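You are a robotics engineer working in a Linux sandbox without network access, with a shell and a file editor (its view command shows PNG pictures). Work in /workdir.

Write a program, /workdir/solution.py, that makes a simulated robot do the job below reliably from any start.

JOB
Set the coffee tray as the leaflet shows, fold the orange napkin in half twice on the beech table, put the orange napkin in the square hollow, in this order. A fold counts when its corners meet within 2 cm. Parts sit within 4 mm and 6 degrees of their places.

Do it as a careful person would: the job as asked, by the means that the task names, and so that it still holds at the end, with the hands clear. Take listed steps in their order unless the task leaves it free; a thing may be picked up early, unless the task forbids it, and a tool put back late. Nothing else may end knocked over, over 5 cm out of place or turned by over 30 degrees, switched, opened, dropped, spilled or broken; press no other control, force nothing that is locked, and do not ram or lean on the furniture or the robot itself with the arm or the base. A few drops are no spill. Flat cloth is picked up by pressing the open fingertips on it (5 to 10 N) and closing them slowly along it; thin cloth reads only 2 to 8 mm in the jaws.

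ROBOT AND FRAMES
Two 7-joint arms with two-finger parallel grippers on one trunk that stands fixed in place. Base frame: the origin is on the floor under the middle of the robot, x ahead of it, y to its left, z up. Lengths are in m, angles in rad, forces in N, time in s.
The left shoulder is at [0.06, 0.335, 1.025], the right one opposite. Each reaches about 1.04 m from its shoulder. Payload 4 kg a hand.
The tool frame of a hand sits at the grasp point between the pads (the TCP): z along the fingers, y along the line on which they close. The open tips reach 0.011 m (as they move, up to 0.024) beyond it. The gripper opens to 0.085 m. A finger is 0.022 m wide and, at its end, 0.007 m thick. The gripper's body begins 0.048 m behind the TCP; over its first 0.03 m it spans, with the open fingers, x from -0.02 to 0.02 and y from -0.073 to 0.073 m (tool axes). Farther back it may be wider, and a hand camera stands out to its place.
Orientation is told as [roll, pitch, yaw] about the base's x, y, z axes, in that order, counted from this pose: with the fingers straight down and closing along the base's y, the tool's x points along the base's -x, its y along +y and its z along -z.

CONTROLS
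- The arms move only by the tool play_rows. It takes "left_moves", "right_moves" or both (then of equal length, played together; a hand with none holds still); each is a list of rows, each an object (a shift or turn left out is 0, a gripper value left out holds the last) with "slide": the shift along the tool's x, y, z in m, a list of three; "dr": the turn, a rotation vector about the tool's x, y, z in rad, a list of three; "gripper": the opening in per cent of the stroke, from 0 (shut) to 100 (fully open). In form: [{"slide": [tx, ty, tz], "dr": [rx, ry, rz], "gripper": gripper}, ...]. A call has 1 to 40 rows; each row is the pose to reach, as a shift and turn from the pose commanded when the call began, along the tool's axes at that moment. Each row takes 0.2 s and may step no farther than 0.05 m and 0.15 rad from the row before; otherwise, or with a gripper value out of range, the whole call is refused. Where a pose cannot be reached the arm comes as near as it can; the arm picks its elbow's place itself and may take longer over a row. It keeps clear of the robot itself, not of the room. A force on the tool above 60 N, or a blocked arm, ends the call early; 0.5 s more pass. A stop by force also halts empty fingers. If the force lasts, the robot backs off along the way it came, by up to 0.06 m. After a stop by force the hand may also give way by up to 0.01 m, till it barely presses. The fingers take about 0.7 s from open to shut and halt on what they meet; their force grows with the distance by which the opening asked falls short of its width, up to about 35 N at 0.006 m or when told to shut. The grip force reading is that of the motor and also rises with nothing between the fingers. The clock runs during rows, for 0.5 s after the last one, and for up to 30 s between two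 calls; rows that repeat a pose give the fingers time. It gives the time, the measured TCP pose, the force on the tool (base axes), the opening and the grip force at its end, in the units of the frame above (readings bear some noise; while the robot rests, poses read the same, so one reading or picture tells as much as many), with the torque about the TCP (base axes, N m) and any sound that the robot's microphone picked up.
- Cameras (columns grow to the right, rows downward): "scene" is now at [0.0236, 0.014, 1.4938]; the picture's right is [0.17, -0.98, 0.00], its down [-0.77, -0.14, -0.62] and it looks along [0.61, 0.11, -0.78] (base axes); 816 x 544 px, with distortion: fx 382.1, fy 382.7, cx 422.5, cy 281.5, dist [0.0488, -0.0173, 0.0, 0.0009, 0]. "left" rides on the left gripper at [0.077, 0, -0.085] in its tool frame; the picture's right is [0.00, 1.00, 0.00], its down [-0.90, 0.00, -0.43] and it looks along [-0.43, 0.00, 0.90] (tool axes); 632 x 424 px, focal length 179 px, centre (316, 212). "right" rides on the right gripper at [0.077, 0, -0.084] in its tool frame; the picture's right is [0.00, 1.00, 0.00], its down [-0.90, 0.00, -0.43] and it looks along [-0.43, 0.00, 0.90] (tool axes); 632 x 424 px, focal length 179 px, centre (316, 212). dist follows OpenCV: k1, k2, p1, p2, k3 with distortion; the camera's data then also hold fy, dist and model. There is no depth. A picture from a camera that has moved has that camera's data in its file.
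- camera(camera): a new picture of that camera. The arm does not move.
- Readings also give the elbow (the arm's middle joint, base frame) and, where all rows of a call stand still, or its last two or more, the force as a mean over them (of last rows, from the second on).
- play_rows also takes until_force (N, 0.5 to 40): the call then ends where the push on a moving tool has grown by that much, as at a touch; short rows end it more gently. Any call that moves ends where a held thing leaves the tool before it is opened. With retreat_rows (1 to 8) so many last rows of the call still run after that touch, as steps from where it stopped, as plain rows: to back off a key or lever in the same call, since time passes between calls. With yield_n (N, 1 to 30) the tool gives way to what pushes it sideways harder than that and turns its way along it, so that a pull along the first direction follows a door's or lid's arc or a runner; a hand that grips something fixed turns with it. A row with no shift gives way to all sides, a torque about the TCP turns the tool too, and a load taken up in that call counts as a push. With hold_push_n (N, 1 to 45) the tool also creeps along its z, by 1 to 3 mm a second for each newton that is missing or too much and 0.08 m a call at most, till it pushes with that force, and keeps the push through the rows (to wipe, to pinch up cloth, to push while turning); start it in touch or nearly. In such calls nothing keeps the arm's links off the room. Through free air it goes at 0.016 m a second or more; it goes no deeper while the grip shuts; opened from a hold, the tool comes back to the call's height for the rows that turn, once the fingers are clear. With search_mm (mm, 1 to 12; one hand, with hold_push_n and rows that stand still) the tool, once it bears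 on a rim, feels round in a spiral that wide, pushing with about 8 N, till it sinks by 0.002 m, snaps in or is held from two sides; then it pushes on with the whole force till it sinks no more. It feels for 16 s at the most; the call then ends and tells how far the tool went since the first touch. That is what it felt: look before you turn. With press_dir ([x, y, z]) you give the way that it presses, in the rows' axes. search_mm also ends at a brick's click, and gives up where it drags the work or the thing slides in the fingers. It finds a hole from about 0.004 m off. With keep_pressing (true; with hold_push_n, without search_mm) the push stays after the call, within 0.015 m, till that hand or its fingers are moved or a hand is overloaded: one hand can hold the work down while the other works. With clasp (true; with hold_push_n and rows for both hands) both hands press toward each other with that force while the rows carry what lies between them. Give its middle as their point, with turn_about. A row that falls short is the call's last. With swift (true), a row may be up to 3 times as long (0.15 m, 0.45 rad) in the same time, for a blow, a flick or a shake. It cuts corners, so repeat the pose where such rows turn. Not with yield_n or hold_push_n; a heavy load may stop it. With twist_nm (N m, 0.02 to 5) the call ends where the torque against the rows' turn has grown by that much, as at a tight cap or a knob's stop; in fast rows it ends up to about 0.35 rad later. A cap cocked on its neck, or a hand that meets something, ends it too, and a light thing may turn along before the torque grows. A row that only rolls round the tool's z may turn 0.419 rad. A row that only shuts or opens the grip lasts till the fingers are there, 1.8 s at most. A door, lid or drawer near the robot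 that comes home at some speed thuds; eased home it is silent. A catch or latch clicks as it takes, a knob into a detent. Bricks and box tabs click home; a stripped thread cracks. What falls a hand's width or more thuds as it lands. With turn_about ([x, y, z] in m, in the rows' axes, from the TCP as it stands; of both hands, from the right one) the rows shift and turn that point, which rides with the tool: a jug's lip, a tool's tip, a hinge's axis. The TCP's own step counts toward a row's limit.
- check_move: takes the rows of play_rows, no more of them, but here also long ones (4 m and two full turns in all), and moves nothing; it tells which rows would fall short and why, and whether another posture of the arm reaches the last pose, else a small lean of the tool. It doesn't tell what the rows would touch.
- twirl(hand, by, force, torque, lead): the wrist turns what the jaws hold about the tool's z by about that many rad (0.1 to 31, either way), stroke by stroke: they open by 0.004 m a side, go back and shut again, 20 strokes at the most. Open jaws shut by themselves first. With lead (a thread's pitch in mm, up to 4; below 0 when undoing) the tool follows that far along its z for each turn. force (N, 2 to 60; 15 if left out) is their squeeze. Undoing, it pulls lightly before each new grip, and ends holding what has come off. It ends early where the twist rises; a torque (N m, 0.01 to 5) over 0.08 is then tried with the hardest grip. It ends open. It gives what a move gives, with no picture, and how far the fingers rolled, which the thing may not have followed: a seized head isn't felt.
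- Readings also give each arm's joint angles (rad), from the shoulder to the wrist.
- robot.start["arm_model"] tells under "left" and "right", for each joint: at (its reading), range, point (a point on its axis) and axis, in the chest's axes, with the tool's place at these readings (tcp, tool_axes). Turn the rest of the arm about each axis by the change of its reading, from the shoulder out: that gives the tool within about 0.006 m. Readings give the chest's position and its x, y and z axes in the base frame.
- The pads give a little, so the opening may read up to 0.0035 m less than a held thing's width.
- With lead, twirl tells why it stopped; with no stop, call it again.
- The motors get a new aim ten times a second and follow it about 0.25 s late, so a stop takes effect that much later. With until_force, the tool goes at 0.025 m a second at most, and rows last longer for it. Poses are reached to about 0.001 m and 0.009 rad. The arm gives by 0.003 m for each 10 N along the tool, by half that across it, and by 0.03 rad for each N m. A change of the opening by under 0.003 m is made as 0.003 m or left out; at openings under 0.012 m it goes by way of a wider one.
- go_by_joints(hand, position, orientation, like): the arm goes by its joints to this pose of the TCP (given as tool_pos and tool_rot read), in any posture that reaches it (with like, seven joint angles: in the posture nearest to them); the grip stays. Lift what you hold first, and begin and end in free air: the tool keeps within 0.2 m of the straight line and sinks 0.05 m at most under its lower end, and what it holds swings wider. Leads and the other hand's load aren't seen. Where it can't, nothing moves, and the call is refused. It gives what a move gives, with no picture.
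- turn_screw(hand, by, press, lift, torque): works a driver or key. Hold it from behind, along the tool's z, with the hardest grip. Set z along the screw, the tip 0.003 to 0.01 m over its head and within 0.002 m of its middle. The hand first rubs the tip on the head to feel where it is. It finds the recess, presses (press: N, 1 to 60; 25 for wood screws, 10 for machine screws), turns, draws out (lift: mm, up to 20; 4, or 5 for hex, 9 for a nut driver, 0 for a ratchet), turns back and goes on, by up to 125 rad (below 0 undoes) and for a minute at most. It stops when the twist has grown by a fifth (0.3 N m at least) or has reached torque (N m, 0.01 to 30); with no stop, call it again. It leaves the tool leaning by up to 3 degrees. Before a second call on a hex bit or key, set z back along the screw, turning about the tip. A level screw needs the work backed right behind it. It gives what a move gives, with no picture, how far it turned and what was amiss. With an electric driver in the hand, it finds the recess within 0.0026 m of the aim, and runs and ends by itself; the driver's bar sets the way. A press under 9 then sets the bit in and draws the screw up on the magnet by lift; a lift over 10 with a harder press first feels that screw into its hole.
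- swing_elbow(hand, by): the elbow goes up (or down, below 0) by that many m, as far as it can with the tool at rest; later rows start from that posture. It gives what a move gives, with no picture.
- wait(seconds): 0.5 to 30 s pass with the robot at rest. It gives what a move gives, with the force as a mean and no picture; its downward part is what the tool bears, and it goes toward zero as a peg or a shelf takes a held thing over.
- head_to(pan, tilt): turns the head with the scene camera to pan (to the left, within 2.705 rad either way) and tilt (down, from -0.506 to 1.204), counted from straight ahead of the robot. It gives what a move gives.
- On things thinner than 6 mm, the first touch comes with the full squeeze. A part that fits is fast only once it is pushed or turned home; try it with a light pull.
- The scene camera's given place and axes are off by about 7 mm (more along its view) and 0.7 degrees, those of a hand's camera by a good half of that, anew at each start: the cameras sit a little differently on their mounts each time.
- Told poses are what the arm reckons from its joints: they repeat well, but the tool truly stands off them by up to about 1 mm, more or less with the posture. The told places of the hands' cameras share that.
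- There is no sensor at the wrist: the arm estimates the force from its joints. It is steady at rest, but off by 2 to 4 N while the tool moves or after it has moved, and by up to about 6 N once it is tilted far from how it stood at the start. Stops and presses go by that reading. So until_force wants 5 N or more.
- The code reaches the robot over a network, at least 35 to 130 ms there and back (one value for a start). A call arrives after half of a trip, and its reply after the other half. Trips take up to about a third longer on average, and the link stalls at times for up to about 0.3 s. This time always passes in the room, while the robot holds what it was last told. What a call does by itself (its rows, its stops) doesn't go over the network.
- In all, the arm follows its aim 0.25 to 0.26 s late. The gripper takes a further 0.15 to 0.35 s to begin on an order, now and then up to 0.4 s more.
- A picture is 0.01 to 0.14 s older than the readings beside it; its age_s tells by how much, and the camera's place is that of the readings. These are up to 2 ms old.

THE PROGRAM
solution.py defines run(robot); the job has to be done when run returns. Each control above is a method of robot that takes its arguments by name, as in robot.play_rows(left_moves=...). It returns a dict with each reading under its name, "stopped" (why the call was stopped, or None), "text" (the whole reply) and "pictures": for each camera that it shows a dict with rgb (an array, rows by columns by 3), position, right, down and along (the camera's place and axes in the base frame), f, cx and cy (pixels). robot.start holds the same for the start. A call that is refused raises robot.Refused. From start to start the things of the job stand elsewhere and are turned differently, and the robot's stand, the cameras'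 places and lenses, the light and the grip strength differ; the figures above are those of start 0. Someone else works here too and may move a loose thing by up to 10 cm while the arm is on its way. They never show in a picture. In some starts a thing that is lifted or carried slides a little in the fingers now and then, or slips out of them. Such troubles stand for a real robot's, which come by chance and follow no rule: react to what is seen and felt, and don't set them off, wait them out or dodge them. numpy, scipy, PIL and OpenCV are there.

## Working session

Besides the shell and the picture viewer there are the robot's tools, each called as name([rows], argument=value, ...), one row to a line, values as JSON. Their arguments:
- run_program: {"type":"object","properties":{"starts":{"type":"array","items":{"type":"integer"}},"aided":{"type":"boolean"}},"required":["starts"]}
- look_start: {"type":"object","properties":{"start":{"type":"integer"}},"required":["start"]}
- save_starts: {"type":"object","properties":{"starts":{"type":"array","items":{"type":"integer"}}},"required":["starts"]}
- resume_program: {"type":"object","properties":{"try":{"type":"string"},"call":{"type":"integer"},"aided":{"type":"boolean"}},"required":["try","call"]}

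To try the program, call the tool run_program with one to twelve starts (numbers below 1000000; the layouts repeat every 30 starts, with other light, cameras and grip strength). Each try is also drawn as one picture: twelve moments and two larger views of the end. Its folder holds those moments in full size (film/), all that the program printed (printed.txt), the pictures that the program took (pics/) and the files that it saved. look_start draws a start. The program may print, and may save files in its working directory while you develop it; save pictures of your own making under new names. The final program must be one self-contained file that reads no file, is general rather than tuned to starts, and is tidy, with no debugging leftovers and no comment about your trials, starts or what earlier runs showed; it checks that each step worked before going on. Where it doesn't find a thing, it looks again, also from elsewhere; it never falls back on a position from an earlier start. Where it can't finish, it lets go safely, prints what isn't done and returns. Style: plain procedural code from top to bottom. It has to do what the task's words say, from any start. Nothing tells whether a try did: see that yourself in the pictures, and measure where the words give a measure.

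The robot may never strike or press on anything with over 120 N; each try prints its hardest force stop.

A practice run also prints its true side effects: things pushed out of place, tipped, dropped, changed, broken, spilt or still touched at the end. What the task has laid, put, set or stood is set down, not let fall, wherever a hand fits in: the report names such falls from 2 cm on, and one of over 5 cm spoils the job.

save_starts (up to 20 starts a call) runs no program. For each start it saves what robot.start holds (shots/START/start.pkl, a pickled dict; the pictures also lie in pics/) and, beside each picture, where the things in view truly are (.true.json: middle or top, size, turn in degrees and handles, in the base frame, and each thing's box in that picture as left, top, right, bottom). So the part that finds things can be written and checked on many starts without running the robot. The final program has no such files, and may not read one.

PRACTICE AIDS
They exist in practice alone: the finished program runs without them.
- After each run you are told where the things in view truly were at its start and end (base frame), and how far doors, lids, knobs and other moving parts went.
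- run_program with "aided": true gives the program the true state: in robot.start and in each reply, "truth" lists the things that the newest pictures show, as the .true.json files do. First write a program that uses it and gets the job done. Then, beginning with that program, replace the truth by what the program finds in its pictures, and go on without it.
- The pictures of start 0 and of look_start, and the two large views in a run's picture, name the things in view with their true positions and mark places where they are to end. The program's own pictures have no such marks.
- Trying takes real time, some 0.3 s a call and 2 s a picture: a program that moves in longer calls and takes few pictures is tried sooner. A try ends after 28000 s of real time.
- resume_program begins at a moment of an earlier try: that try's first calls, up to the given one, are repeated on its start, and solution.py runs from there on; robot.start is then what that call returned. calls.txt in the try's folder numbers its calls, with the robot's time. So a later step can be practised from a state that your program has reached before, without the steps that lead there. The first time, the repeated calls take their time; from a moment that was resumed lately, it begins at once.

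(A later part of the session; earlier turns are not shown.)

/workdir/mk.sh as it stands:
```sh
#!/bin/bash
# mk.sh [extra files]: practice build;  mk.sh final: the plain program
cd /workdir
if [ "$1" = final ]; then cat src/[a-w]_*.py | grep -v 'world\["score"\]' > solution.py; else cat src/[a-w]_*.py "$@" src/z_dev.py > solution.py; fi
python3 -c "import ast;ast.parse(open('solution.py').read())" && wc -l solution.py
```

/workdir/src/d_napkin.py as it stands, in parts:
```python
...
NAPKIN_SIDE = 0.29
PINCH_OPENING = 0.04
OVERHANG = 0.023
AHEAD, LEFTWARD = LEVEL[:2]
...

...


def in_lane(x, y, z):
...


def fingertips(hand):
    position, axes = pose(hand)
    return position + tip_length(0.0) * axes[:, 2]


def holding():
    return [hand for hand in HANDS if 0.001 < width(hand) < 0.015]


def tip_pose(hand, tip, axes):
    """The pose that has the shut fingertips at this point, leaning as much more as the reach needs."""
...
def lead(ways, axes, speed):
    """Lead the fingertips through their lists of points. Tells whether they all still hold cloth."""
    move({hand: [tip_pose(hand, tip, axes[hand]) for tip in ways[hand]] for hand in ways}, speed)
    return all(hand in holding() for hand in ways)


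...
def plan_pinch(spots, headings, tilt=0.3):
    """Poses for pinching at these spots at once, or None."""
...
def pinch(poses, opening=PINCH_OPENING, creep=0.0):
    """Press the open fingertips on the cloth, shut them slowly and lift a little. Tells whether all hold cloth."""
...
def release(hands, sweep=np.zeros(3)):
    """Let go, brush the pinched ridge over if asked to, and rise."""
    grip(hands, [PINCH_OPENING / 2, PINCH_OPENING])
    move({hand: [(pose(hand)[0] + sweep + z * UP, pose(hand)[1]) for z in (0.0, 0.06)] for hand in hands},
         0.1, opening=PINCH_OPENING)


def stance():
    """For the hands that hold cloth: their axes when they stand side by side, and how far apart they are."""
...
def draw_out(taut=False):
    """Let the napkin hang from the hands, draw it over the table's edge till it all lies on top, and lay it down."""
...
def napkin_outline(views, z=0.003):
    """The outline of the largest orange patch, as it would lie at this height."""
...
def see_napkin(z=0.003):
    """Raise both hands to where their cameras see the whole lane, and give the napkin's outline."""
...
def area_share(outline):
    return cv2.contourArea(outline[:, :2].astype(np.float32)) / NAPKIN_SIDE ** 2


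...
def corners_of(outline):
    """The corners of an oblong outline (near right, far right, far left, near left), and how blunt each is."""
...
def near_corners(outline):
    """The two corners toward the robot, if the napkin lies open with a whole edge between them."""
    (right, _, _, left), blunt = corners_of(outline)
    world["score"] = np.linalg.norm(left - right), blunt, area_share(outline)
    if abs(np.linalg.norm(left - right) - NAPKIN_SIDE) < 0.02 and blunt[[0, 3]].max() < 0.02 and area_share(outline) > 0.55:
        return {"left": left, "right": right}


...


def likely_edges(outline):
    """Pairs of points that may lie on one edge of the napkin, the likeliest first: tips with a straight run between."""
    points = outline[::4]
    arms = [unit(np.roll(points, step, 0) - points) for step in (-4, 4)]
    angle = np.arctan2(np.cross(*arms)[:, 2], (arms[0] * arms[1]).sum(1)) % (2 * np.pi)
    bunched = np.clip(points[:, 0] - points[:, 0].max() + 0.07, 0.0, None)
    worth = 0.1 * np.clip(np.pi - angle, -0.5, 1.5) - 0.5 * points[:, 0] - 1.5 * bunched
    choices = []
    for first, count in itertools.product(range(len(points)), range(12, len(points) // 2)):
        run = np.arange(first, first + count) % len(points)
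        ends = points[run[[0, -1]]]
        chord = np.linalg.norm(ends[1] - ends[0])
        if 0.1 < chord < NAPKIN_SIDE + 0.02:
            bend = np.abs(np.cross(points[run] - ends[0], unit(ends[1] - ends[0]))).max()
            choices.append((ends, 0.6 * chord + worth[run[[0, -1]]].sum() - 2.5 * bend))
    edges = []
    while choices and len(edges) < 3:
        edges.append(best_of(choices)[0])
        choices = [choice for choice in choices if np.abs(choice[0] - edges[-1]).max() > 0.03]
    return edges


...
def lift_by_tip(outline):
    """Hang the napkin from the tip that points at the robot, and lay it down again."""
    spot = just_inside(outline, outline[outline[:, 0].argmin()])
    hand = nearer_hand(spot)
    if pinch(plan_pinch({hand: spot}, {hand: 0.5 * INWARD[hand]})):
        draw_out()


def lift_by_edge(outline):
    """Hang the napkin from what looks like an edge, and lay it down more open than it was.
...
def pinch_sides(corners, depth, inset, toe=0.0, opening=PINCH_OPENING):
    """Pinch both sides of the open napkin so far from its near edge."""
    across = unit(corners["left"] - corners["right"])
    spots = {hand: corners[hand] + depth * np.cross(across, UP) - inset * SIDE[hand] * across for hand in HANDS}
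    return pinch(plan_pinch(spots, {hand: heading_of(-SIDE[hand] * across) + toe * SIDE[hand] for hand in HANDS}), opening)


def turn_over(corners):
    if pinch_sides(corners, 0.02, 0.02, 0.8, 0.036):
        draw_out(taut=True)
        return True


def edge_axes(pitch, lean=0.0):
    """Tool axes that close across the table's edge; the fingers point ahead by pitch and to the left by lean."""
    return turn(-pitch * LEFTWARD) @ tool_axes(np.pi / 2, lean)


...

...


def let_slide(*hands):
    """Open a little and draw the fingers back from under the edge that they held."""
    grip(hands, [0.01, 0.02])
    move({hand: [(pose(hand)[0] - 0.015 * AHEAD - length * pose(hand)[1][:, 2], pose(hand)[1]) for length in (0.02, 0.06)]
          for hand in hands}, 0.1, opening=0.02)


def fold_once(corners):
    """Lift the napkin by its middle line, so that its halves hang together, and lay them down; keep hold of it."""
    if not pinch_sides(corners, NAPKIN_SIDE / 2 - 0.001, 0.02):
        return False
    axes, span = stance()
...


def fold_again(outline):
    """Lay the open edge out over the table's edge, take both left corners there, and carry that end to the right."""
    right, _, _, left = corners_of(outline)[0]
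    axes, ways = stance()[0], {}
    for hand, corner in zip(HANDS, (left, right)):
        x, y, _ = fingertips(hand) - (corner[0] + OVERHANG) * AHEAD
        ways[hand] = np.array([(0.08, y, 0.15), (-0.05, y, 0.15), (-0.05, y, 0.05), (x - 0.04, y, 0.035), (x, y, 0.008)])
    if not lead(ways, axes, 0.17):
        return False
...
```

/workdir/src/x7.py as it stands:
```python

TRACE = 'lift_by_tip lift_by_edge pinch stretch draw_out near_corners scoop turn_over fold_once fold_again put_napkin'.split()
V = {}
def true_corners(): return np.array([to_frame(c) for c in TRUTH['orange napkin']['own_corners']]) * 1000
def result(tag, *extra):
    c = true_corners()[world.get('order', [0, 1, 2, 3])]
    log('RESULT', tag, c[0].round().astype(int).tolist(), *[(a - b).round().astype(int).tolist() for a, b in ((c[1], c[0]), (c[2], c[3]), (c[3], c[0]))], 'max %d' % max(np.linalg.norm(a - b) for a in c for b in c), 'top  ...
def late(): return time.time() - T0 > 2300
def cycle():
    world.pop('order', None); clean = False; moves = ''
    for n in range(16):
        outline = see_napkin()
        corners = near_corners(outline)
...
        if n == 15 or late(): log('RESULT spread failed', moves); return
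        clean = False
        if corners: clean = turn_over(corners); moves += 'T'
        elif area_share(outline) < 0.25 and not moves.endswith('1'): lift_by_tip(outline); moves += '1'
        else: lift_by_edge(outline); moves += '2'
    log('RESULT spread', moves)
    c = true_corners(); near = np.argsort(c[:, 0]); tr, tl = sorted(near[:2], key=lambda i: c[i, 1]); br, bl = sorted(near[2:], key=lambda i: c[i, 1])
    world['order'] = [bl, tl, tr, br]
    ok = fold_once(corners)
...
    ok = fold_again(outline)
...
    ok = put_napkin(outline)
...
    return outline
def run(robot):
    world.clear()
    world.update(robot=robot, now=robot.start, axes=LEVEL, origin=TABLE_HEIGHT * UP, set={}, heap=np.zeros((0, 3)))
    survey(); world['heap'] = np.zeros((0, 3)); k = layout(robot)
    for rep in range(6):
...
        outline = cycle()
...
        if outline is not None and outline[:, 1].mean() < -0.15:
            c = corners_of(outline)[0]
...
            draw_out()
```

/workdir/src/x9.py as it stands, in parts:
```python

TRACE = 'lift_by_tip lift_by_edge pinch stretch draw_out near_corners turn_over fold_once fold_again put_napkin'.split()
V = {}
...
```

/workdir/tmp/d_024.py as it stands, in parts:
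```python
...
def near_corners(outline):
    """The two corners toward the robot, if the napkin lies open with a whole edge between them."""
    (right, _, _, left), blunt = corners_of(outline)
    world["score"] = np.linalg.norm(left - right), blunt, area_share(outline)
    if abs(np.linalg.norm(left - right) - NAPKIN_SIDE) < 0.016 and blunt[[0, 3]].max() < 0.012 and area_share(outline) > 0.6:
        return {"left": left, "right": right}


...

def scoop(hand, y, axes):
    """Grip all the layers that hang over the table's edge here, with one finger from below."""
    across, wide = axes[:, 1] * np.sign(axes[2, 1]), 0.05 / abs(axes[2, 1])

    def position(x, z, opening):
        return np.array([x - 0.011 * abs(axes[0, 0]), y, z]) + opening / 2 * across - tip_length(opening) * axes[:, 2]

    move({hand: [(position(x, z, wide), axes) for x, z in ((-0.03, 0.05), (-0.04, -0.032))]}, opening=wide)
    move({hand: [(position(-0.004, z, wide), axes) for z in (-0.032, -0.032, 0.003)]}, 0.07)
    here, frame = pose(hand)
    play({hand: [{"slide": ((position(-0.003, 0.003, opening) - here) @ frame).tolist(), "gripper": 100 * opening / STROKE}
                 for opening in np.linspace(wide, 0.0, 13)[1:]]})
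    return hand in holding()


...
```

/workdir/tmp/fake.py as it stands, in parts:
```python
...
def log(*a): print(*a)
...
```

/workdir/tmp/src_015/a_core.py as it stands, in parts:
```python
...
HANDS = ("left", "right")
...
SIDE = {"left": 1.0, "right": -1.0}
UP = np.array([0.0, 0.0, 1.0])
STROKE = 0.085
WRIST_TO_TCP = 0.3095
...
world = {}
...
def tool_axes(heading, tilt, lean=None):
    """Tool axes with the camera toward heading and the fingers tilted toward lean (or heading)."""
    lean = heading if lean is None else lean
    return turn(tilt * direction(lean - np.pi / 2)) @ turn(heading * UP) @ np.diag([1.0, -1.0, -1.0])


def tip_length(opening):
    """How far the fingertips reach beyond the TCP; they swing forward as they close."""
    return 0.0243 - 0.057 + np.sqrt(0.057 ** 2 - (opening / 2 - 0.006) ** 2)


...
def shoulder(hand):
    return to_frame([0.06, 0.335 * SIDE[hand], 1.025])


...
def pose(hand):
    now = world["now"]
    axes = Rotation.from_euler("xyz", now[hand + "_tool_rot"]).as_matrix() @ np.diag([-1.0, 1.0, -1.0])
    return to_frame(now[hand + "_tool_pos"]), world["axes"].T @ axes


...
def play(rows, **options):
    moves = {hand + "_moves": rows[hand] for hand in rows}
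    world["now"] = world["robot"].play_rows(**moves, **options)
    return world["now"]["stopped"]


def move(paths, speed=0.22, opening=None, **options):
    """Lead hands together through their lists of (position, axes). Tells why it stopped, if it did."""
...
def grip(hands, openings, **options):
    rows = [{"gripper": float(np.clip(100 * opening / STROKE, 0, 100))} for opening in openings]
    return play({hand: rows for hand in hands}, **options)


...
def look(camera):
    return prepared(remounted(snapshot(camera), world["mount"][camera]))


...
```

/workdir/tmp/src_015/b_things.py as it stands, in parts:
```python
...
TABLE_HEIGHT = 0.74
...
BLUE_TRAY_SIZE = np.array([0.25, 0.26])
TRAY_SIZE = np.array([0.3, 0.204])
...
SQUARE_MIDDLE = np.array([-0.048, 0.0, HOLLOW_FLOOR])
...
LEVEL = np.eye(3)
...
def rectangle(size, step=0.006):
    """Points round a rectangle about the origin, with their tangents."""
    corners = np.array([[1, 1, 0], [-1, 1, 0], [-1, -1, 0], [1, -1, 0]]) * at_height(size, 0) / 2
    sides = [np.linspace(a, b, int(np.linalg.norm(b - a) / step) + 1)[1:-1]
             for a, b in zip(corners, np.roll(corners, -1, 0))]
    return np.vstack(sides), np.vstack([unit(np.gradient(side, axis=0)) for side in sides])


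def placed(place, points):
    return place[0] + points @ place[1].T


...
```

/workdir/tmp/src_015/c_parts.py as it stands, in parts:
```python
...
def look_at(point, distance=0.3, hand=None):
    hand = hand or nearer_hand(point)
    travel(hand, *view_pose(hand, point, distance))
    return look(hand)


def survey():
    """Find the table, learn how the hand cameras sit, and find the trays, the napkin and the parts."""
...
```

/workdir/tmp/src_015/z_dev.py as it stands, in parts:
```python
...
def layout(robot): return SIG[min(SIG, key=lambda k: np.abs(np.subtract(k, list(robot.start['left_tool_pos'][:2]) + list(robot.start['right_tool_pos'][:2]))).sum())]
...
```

```bash
cd /workdir; cp src/d_napkin.py tmp/d_024.py; python3 - <<'E'
s=open('src/d_napkin.py').read()
a=s.index('def scoop(hand, y, axes):')
s=s[:a]+'''def scoop(places):
    """Grip all the layers that hang over the table's edge, with one finger from below; places holds y and axes."""
    def posed(hand, x, z, share=1.0):
        y, axes = places[hand]
        across, opening = axes[:, 1] * np.sign(axes[2, 1]), share * wide
        return [x - 0.011 * abs(axes[0, 0]), y, z] + opening / 2 * across - tip_length(opening) * axes[:, 2], axes

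    wide = max(0.05 / abs(axes[2, 1]) for _, axes in places.values())
    move({hand: [posed(hand, -0.03, 0.06), posed(hand, -0.04, -0.032)] for hand in places}, opening=wide)
    move({hand: [posed(hand, -0.004, z) for z in (-0.032, -0.032, 0.003)] for hand in places}, 0.07)
    play({hand: [{"slide": ((posed(hand, -0.003, 0.003, share)[0] - pose(hand)[0]) @ pose(hand)[1]).tolist(),
                  "gripper": 100 * share * wide / STROKE} for share in np.linspace(1, 0, 13)[1:]] for hand in places})
    return all(hand in holding() for hand in places)


def let_slide(*hands):
    """Open a little and draw the fingers back from under the edge that they held."""
    grip(hands, [0.01, 0.02])
    move({hand: [(pose(hand)[0] - 0.015 * AHEAD - length * pose(hand)[1][:, 2], pose(hand)[1]) for length in (0.02, 0.06)]
          for hand in hands}, 0.1, opening=0.02)


def fold_once(corners):
    """Lift the napkin by its middle line, so that its halves hang together, and lay them down; keep hold of it."""
    if not pinch_sides(corners, NAPKIN_SIDE / 2 - 0.001, 0.02):
        return False
    axes, span = stance()
    middle = lane_sides()[1] + NAPKIN_SIDE / 2 + 0.025
    way = [in_lane(0.17, 0.0, 0.18), (-0.06, middle, 0.18), (-0.06, middle, 0.05), (0.12, middle, 0.04), (0.16, middle, 0.008)]
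    return lead({hand: np.array(way) + span / 2 * SIDE[hand] * LEFTWARD for hand in HANDS}, axes, 0.17)


def fold_again(outline):
    """Lay the open edge out over the table's edge, take both left corners there, and carry that end to the right."""
    right, _, _, left = corners_of(outline)[0]
    axes, ways = stance()[0], {}
    for hand, corner in zip(HANDS, (left, right)):
        x, y, _ = fingertips(hand) - (corner[0] + OVERHANG) * AHEAD
        ways[hand] = np.array([(0.08, y, 0.15), (-0.05, y, 0.15), (-0.05, y, 0.05), (x - 0.04, y, 0.035), (x, y, 0.008)])
    if not lead(ways, axes, 0.17):
        return False
    release(["right"], 0.04 * AHEAD)
    move({"right": [(in_lane(-0.03, -0.06, 0.12), edge_axes(0.9))]})
    if not scoop({"right": (left[1] - 0.014, edge_axes(0.9))}):
        return False
    paths = {hand: [] for hand in HANDS}
    for share in np.linspace(0, 1, 9)[1:]:
        axes = {"left": tool_axes(np.pi * (share - 0.5), 0.3, -np.pi / 2 - 0.9 * share),
                "right": tool_axes(np.pi * (0.5 - share), np.interp(share, [0, 0.6, 1], [0.9, 0.7, 0.45]), 0.0)}
        for hand in HANDS:
            tip = fingertips(hand)
            tip += [0.0, share * (left[1] + right[1] - 2 * tip[1] + V["short"]), np.interp(share, [0, 0.5, 1], [0, V["peak"], 0.005])]
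            paths[hand].append(tip_pose(hand, tip, axes[hand]))
    move(paths, 0.15)
    held = len(holding()) == 2
    let_slide("right")
    release(["left"], 0.04 * AHEAD)
    return held


def see_folded():
    """The outline of the napkin that lies folded twice in the right half of the lane."""
    move({hand: [tip_pose(hand, in_lane(0.09, y, 0.18), tool_axes(np.pi / 2, tilt))]
          for hand, y, tilt in (("left", -0.11, 0.0), ("right", -0.27, 0.4))}, opening=PINCH_OPENING)
    return napkin_outline([look("left")], 0.005)


def put_napkin(outline):
    """Take all layers at both ends of the near edge, and lay the napkin in the square hollow from the back."""
    near = outline[np.abs(outline[:, 0] - 0.012) < 0.012, 1]
    left = near.max() - 0.016
    leans = {"left": -0.05, "right": 0.55}
    if not scoop({hand: (y, edge_axes(0.75, leans[hand])) for hand, y in zip(HANDS, (left, min(near.min() + 0.024, left - 0.108)))}):
        return False
    half = (fingertips("left")[1] - fingertips("right")[1]) / 2
    way = np.array([(0.0, 0.0, 0.165), (0.088, 0.0, 0.15), (0.088, 0.0, 0.135), (0.06, 0.0, 0.11), (-0.042, 0.0, 0.013)])
    ways = {hand: [fingertips(hand) + [0.07, 0.0, 0.1], fingertips(hand) + [0.11, 0.0, 0.17],
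                   *placed(world["tray"], SQUARE_MIDDLE + way + (half * SIDE[hand] + 0.004) * LEFTWARD)] for hand in HANDS}
    held = lead(ways, {hand: world["tray"][1] @ edge_axes(0.55, leans[hand]) for hand in HANDS}, 0.12)
    let_slide(*HANDS)
    return held
'''
s=s.replace('''def in_lane(x, y, z):
    """A point with its y counted from the middle of the free lane between the trays."""
    left = placed(world["blue tray"], rectangle(BLUE_TRAY_SIZE)[0])[:, 1].min()
    right = placed(world["tray"], rectangle(TRAY_SIZE)[0])[:, 1].max()
    return np.array([x, y + (left + right) / 2 + 0.01, z])
''','''def lane_sides():
    """The y of the left and the right side of the free lane between the trays."""
    return (placed(world["blue tray"], rectangle(BLUE_TRAY_SIZE)[0])[:, 1].min(),
            placed(world["tray"], rectangle(TRAY_SIZE)[0])[:, 1].max())


def in_lane(x, y, z):
    """A point with its y counted from the middle of the lane."""
    return np.array([x, y + np.mean(lane_sides()) + 0.01, z])
''')
s=s.replace("< 0.016 and blunt[[0, 3]].max() < 0.012 and area_share(outline) > 0.6:","< 0.02 and blunt[[0, 3]].max() < 0.02 and area_share(outline) > 0.55:")
s=s.replace('''def likely_edges(outline):''','''def lies_open(outline):
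    """Whether the napkin is spread with two sharp near corners, and with no more than a flap turned in at the back."""
    corners, blunt = corners_of(outline)
    near, right, far, left = np.linalg.norm(corners - np.roll(corners, 1, 0), axis=1)
    return abs(near - NAPKIN_SIDE) < 0.01 and far > 0.275 and min(left, right) > 0.22 and blunt[[0, 3]].max() < 0.0125


def likely_edges(outline):''')
open('src/d_napkin.py','w').write(s)
s=open('src/x7.py').read()
a=s.index('def cycle():')
s=s[:a].replace("near_corners turn_over","near_corners scoop turn_over")+'''def cycle():
    world.pop('order', None); clean = False; moves = ''
    for n in range(16):
        outline = see_napkin()
        corners = near_corners(outline)
        if corners and clean and lies_open(outline): break
        if n == 15 or late(): log('RESULT spread failed', moves); return
        clean = False
        if corners: clean = turn_over(corners); moves += 'T'
        elif area_share(outline) < 0.25 and not moves.endswith('1'): lift_by_tip(outline); moves += '1'
        else: lift_by_edge(outline); moves += '2'
    log('RESULT spread', moves)
    c = true_corners(); near = np.argsort(c[:, 0]); tr, tl = sorted(near[:2], key=lambda i: c[i, 1]); br, bl = sorted(near[2:], key=lambda i: c[i, 1])
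    world['order'] = [bl, tl, tr, br]
    ok = fold_once(corners)
    if not ok: log('RESULT fold1 failed'); draw_out(); return
    outline = napkin_outline([look(h) for h in HANDS]); result('fold1')
    ok = fold_again(outline)
    if holding(): log('RESULT fold2 failed'); draw_out(); return
    outline = see_folded(); look('right'); result('fold2', ok, V['short'], V['peak'])
    ok = put_napkin(outline)
    if holding(): log('RESULT put failed'); draw_out(); return
    outline = napkin_outline([look_at(placed(world['tray'], SQUARE_MIDDLE), 0.25)], 0.015); result('put', ok)
    return outline
def run(robot):
    world.clear()
    world.update(robot=robot, now=robot.start, axes=LEVEL, origin=TABLE_HEIGHT * UP, set={}, heap=np.zeros((0, 3)))
    survey(); world['heap'] = np.zeros((0, 3)); k = layout(robot)
    for rep in range(6):
        V['short'] = [0.0, 0.005, 0.01][(k + rep) % 3]
        V['peak'] = [0.09, 0.115][(k // 3 + rep) % 2]
        outline = cycle()
        if time.time() - T0 > 2000: return
        if outline is not None and outline[:, 1].mean() < -0.15:
            c = corners_of(outline)[0]
            if not pinch(plan_pinch({'right': c[0] * 0.8 + c[2] * 0.2}, {'right': 0.8}), 0.025): return
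            draw_out()
'''
s=s.replace("> 2700","> 2300")
open('src/x7.py','w').write(s)
E
sed -i 's/^V=dict(.*/V=dict(short=0.005,peak=0.11)/' tmp/fake.py
./mk.sh src/x7.py
python3 tmp/fake.py 017_start10 "
VERB=1
o=at(100); print(lies_open(o),lane_sides()); fold_once(near_corners(o)); n=world['now']; o=at(112); world['now']=n; fold_again(o); see_folded(); n=world['now']; o=at(254); world['now']=n; put_napkin(o-[0.07,0.16,0])"
```

```text
1663 solution.py
True (np.float64(0.18792955720886736), np.float64(-0.20185352370081006))
    l [186 119  76] h-1.5 z[ 0.02 -0.29]  r [ 203 -133   77] h1.6 z[-0.03  0.39] 
    l [186 119   6] h-1.5 z[ 0.02 -0.29]  r [ 203 -133    7] h1.6 z[-0.03  0.39] 
    l [186 119   6] h-1.5 z[ 0.02 -0.29]  r [ 203 -133    7] h1.6 z[-0.03  0.39] 
    l [186 119  24] h-1.5 z[ 0.02 -0.29]  r [ 203 -133   25] h1.6 z[-0.03  0.39] 
    l [160  94  11] h-1.6 z[ 0.  -0.3]  r [ 160 -158   11] h1.6 z[0.  0.3] 
    l [84 94 11] h-1.6 z[ 0.  -0.3]  r [  90 -158   11] h1.6 z[-0.   0.3] 
    r [  90 -158   11] h1.6 z[-0.   0.3] 
    r [ 130 -158   71] h1.6 z[-0.   0.3] 
    r [-11 -57 105] h1.6 z[0.78 0.  ] 
    r [-16 145 -11] h1.6 z[0.78 0.  ] FAR
    r [ 20 145  24] h1.6 z[0.78 0.  ] FAR
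    r [ -3 145   3] h1.6 z[0.78 0.  ] FAR
    l [ 84 -72  18] h1.6 z[-0.23 -0.18]  r [  -3 -122    8] h-1.6 z[0.43 0.  ] 
    r [  -3 -122    8] h-1.6 z[0.43 0.  ] 
    r [ -24 -122   24] h-0.9 z[0.43 0.  ] 
    r [ -44 -122   62] h-1.6 z[0.43 0.  ] 
    l [ 84 -72  18] h1.6 z[-0.23 -0.18] 
    l [119 -72  18] h0.9 z[-0.23 -0.18] 
    l [124 -72  78] h1.6 z[-0.23 -0.18] 
    l [  96 -101  163] h0.5 z[-0.04 -0.03]  r [  68 -243  163] h2.1 z[0.07 0.33] 
    l [  90 -107  180] h1.6 z[-0.  0.]  r [  90 -267  184] h1.6 z[-0.    0.39] 
    l [  22 -152  100] h0.3 z[ 0.55 -0.04]  r [  18 -268  101] h1.9 z[0.47 0.5 ] 
    l [  -8 -165  -13] h1.5 z[ 0.68 -0.05]  r [ -12 -268  -12] h2.0 z[0.58 0.52] FAR
    l [  24 -165  -13] h1.0 z[ 0.68 -0.05]  r [  20 -268  -12] h2.0 z[0.58 0.52] 
    l [  28 -165   22] h1.5 z[ 0.68 -0.05]  r [  24 -268   23] h2.0 z[0.58 0.52] FAR
    l [  -3 -165    3] h1.5 z[ 0.68 -0.05]  r [  -7 -273    3] h2.0 z[0.58 0.52] FAR
    l [  56 -165   88] h0.7 z[ 0.55 -0.05]  r [  53 -272   92] h1.9 z[0.46 0.52] 
    l [ 110 -247   21] h1.5 z[ 0.52 -0.05]  r [ 110 -355   26] h1.9 z[0.44 0.52] 
    l [ 110 -247   21] h1.5 z[ 0.52 -0.05]  r [ 110 -355   26] h1.9 z[0.44 0.52] 
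    l [  87 -246   37] h0.9 z[ 0.52 -0.05]  r [  89 -364   39] h1.9 z[0.44 0.52] 
    l [  64 -244   73] h1.5 z[ 0.52 -0.05]  r [  69 -386   70] h1.9 z[0.44 0.52] 
```

```bash
cd /workdir; python3 - <<'E'
s=open('src/d_napkin.py').read()
old=s[s.index('    left = near.max() - 0.016\n'):s.index('        return False\n    half = ')]
new='''    lean = np.clip((near.mean() - (shoulder("left")[1] + shoulder("right")[1]) / 2) / WRIST_TO_TCP, 0.0, 0.25)
    leans = {hand: lean - 0.3 * SIDE[hand] for hand in HANDS}
    left = near.max() - 0.014 + 0.012 * leans["left"]
    right = min(near.min() + 0.017 + 0.012 * leans["right"], left - 0.106)
    if not scoop({hand: (y, edge_axes(0.75, leans[hand])) for hand, y in zip(HANDS, (left, right))}):
'''
s=s.replace(old,new)
open('src/d_napkin.py','w').write(s)
E
./mk.sh src/x7.py
python3 tmp/fake.py 017_start10 "
VERB=1
o=at(254); see_folded(); put_napkin(o-[0.07,0.19,0]-[0,o[:,1].mean()-0.085,0])" | tail -9
```

```text
1665 solution.py
    l [ -8 -56 -13] h1.5 z[ 0.68 -0.05] FAR r [ -12 -157  -12] h2.0 z[0.58 0.52] 
    l [ 24 -56 -13] h1.0 z[ 0.68 -0.05] FAR r [  20 -157  -12] h2.0 z[0.58 0.52] 
    l [ 28 -56  22] h1.5 z[ 0.68 -0.05] FAR r [  24 -157   23] h2.0 z[0.58 0.52] 
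    l [ -3 -56   3] h1.5 z[ 0.68 -0.05] FAR r [  -7 -162    3] h2.0 z[0.58 0.52] 
    l [ 56 -56  88] h0.7 z[ 0.55 -0.05]  r [  53 -162   92] h1.9 z[0.46 0.52] 
    l [ 110 -248   21] h1.5 z[ 0.52 -0.05]  r [ 110 -354   26] h1.9 z[0.44 0.52] 
    l [ 110 -248   21] h1.5 z[ 0.52 -0.05]  r [ 110 -354   26] h1.9 z[0.44 0.52] 
    l [  87 -247   37] h0.9 z[ 0.52 -0.05]  r [  89 -363   39] h1.9 z[0.44 0.52] 
    l [  64 -245   73] h1.5 z[ 0.52 -0.05]  r [  69 -385   70] h1.9 z[0.44 0.52] 
```

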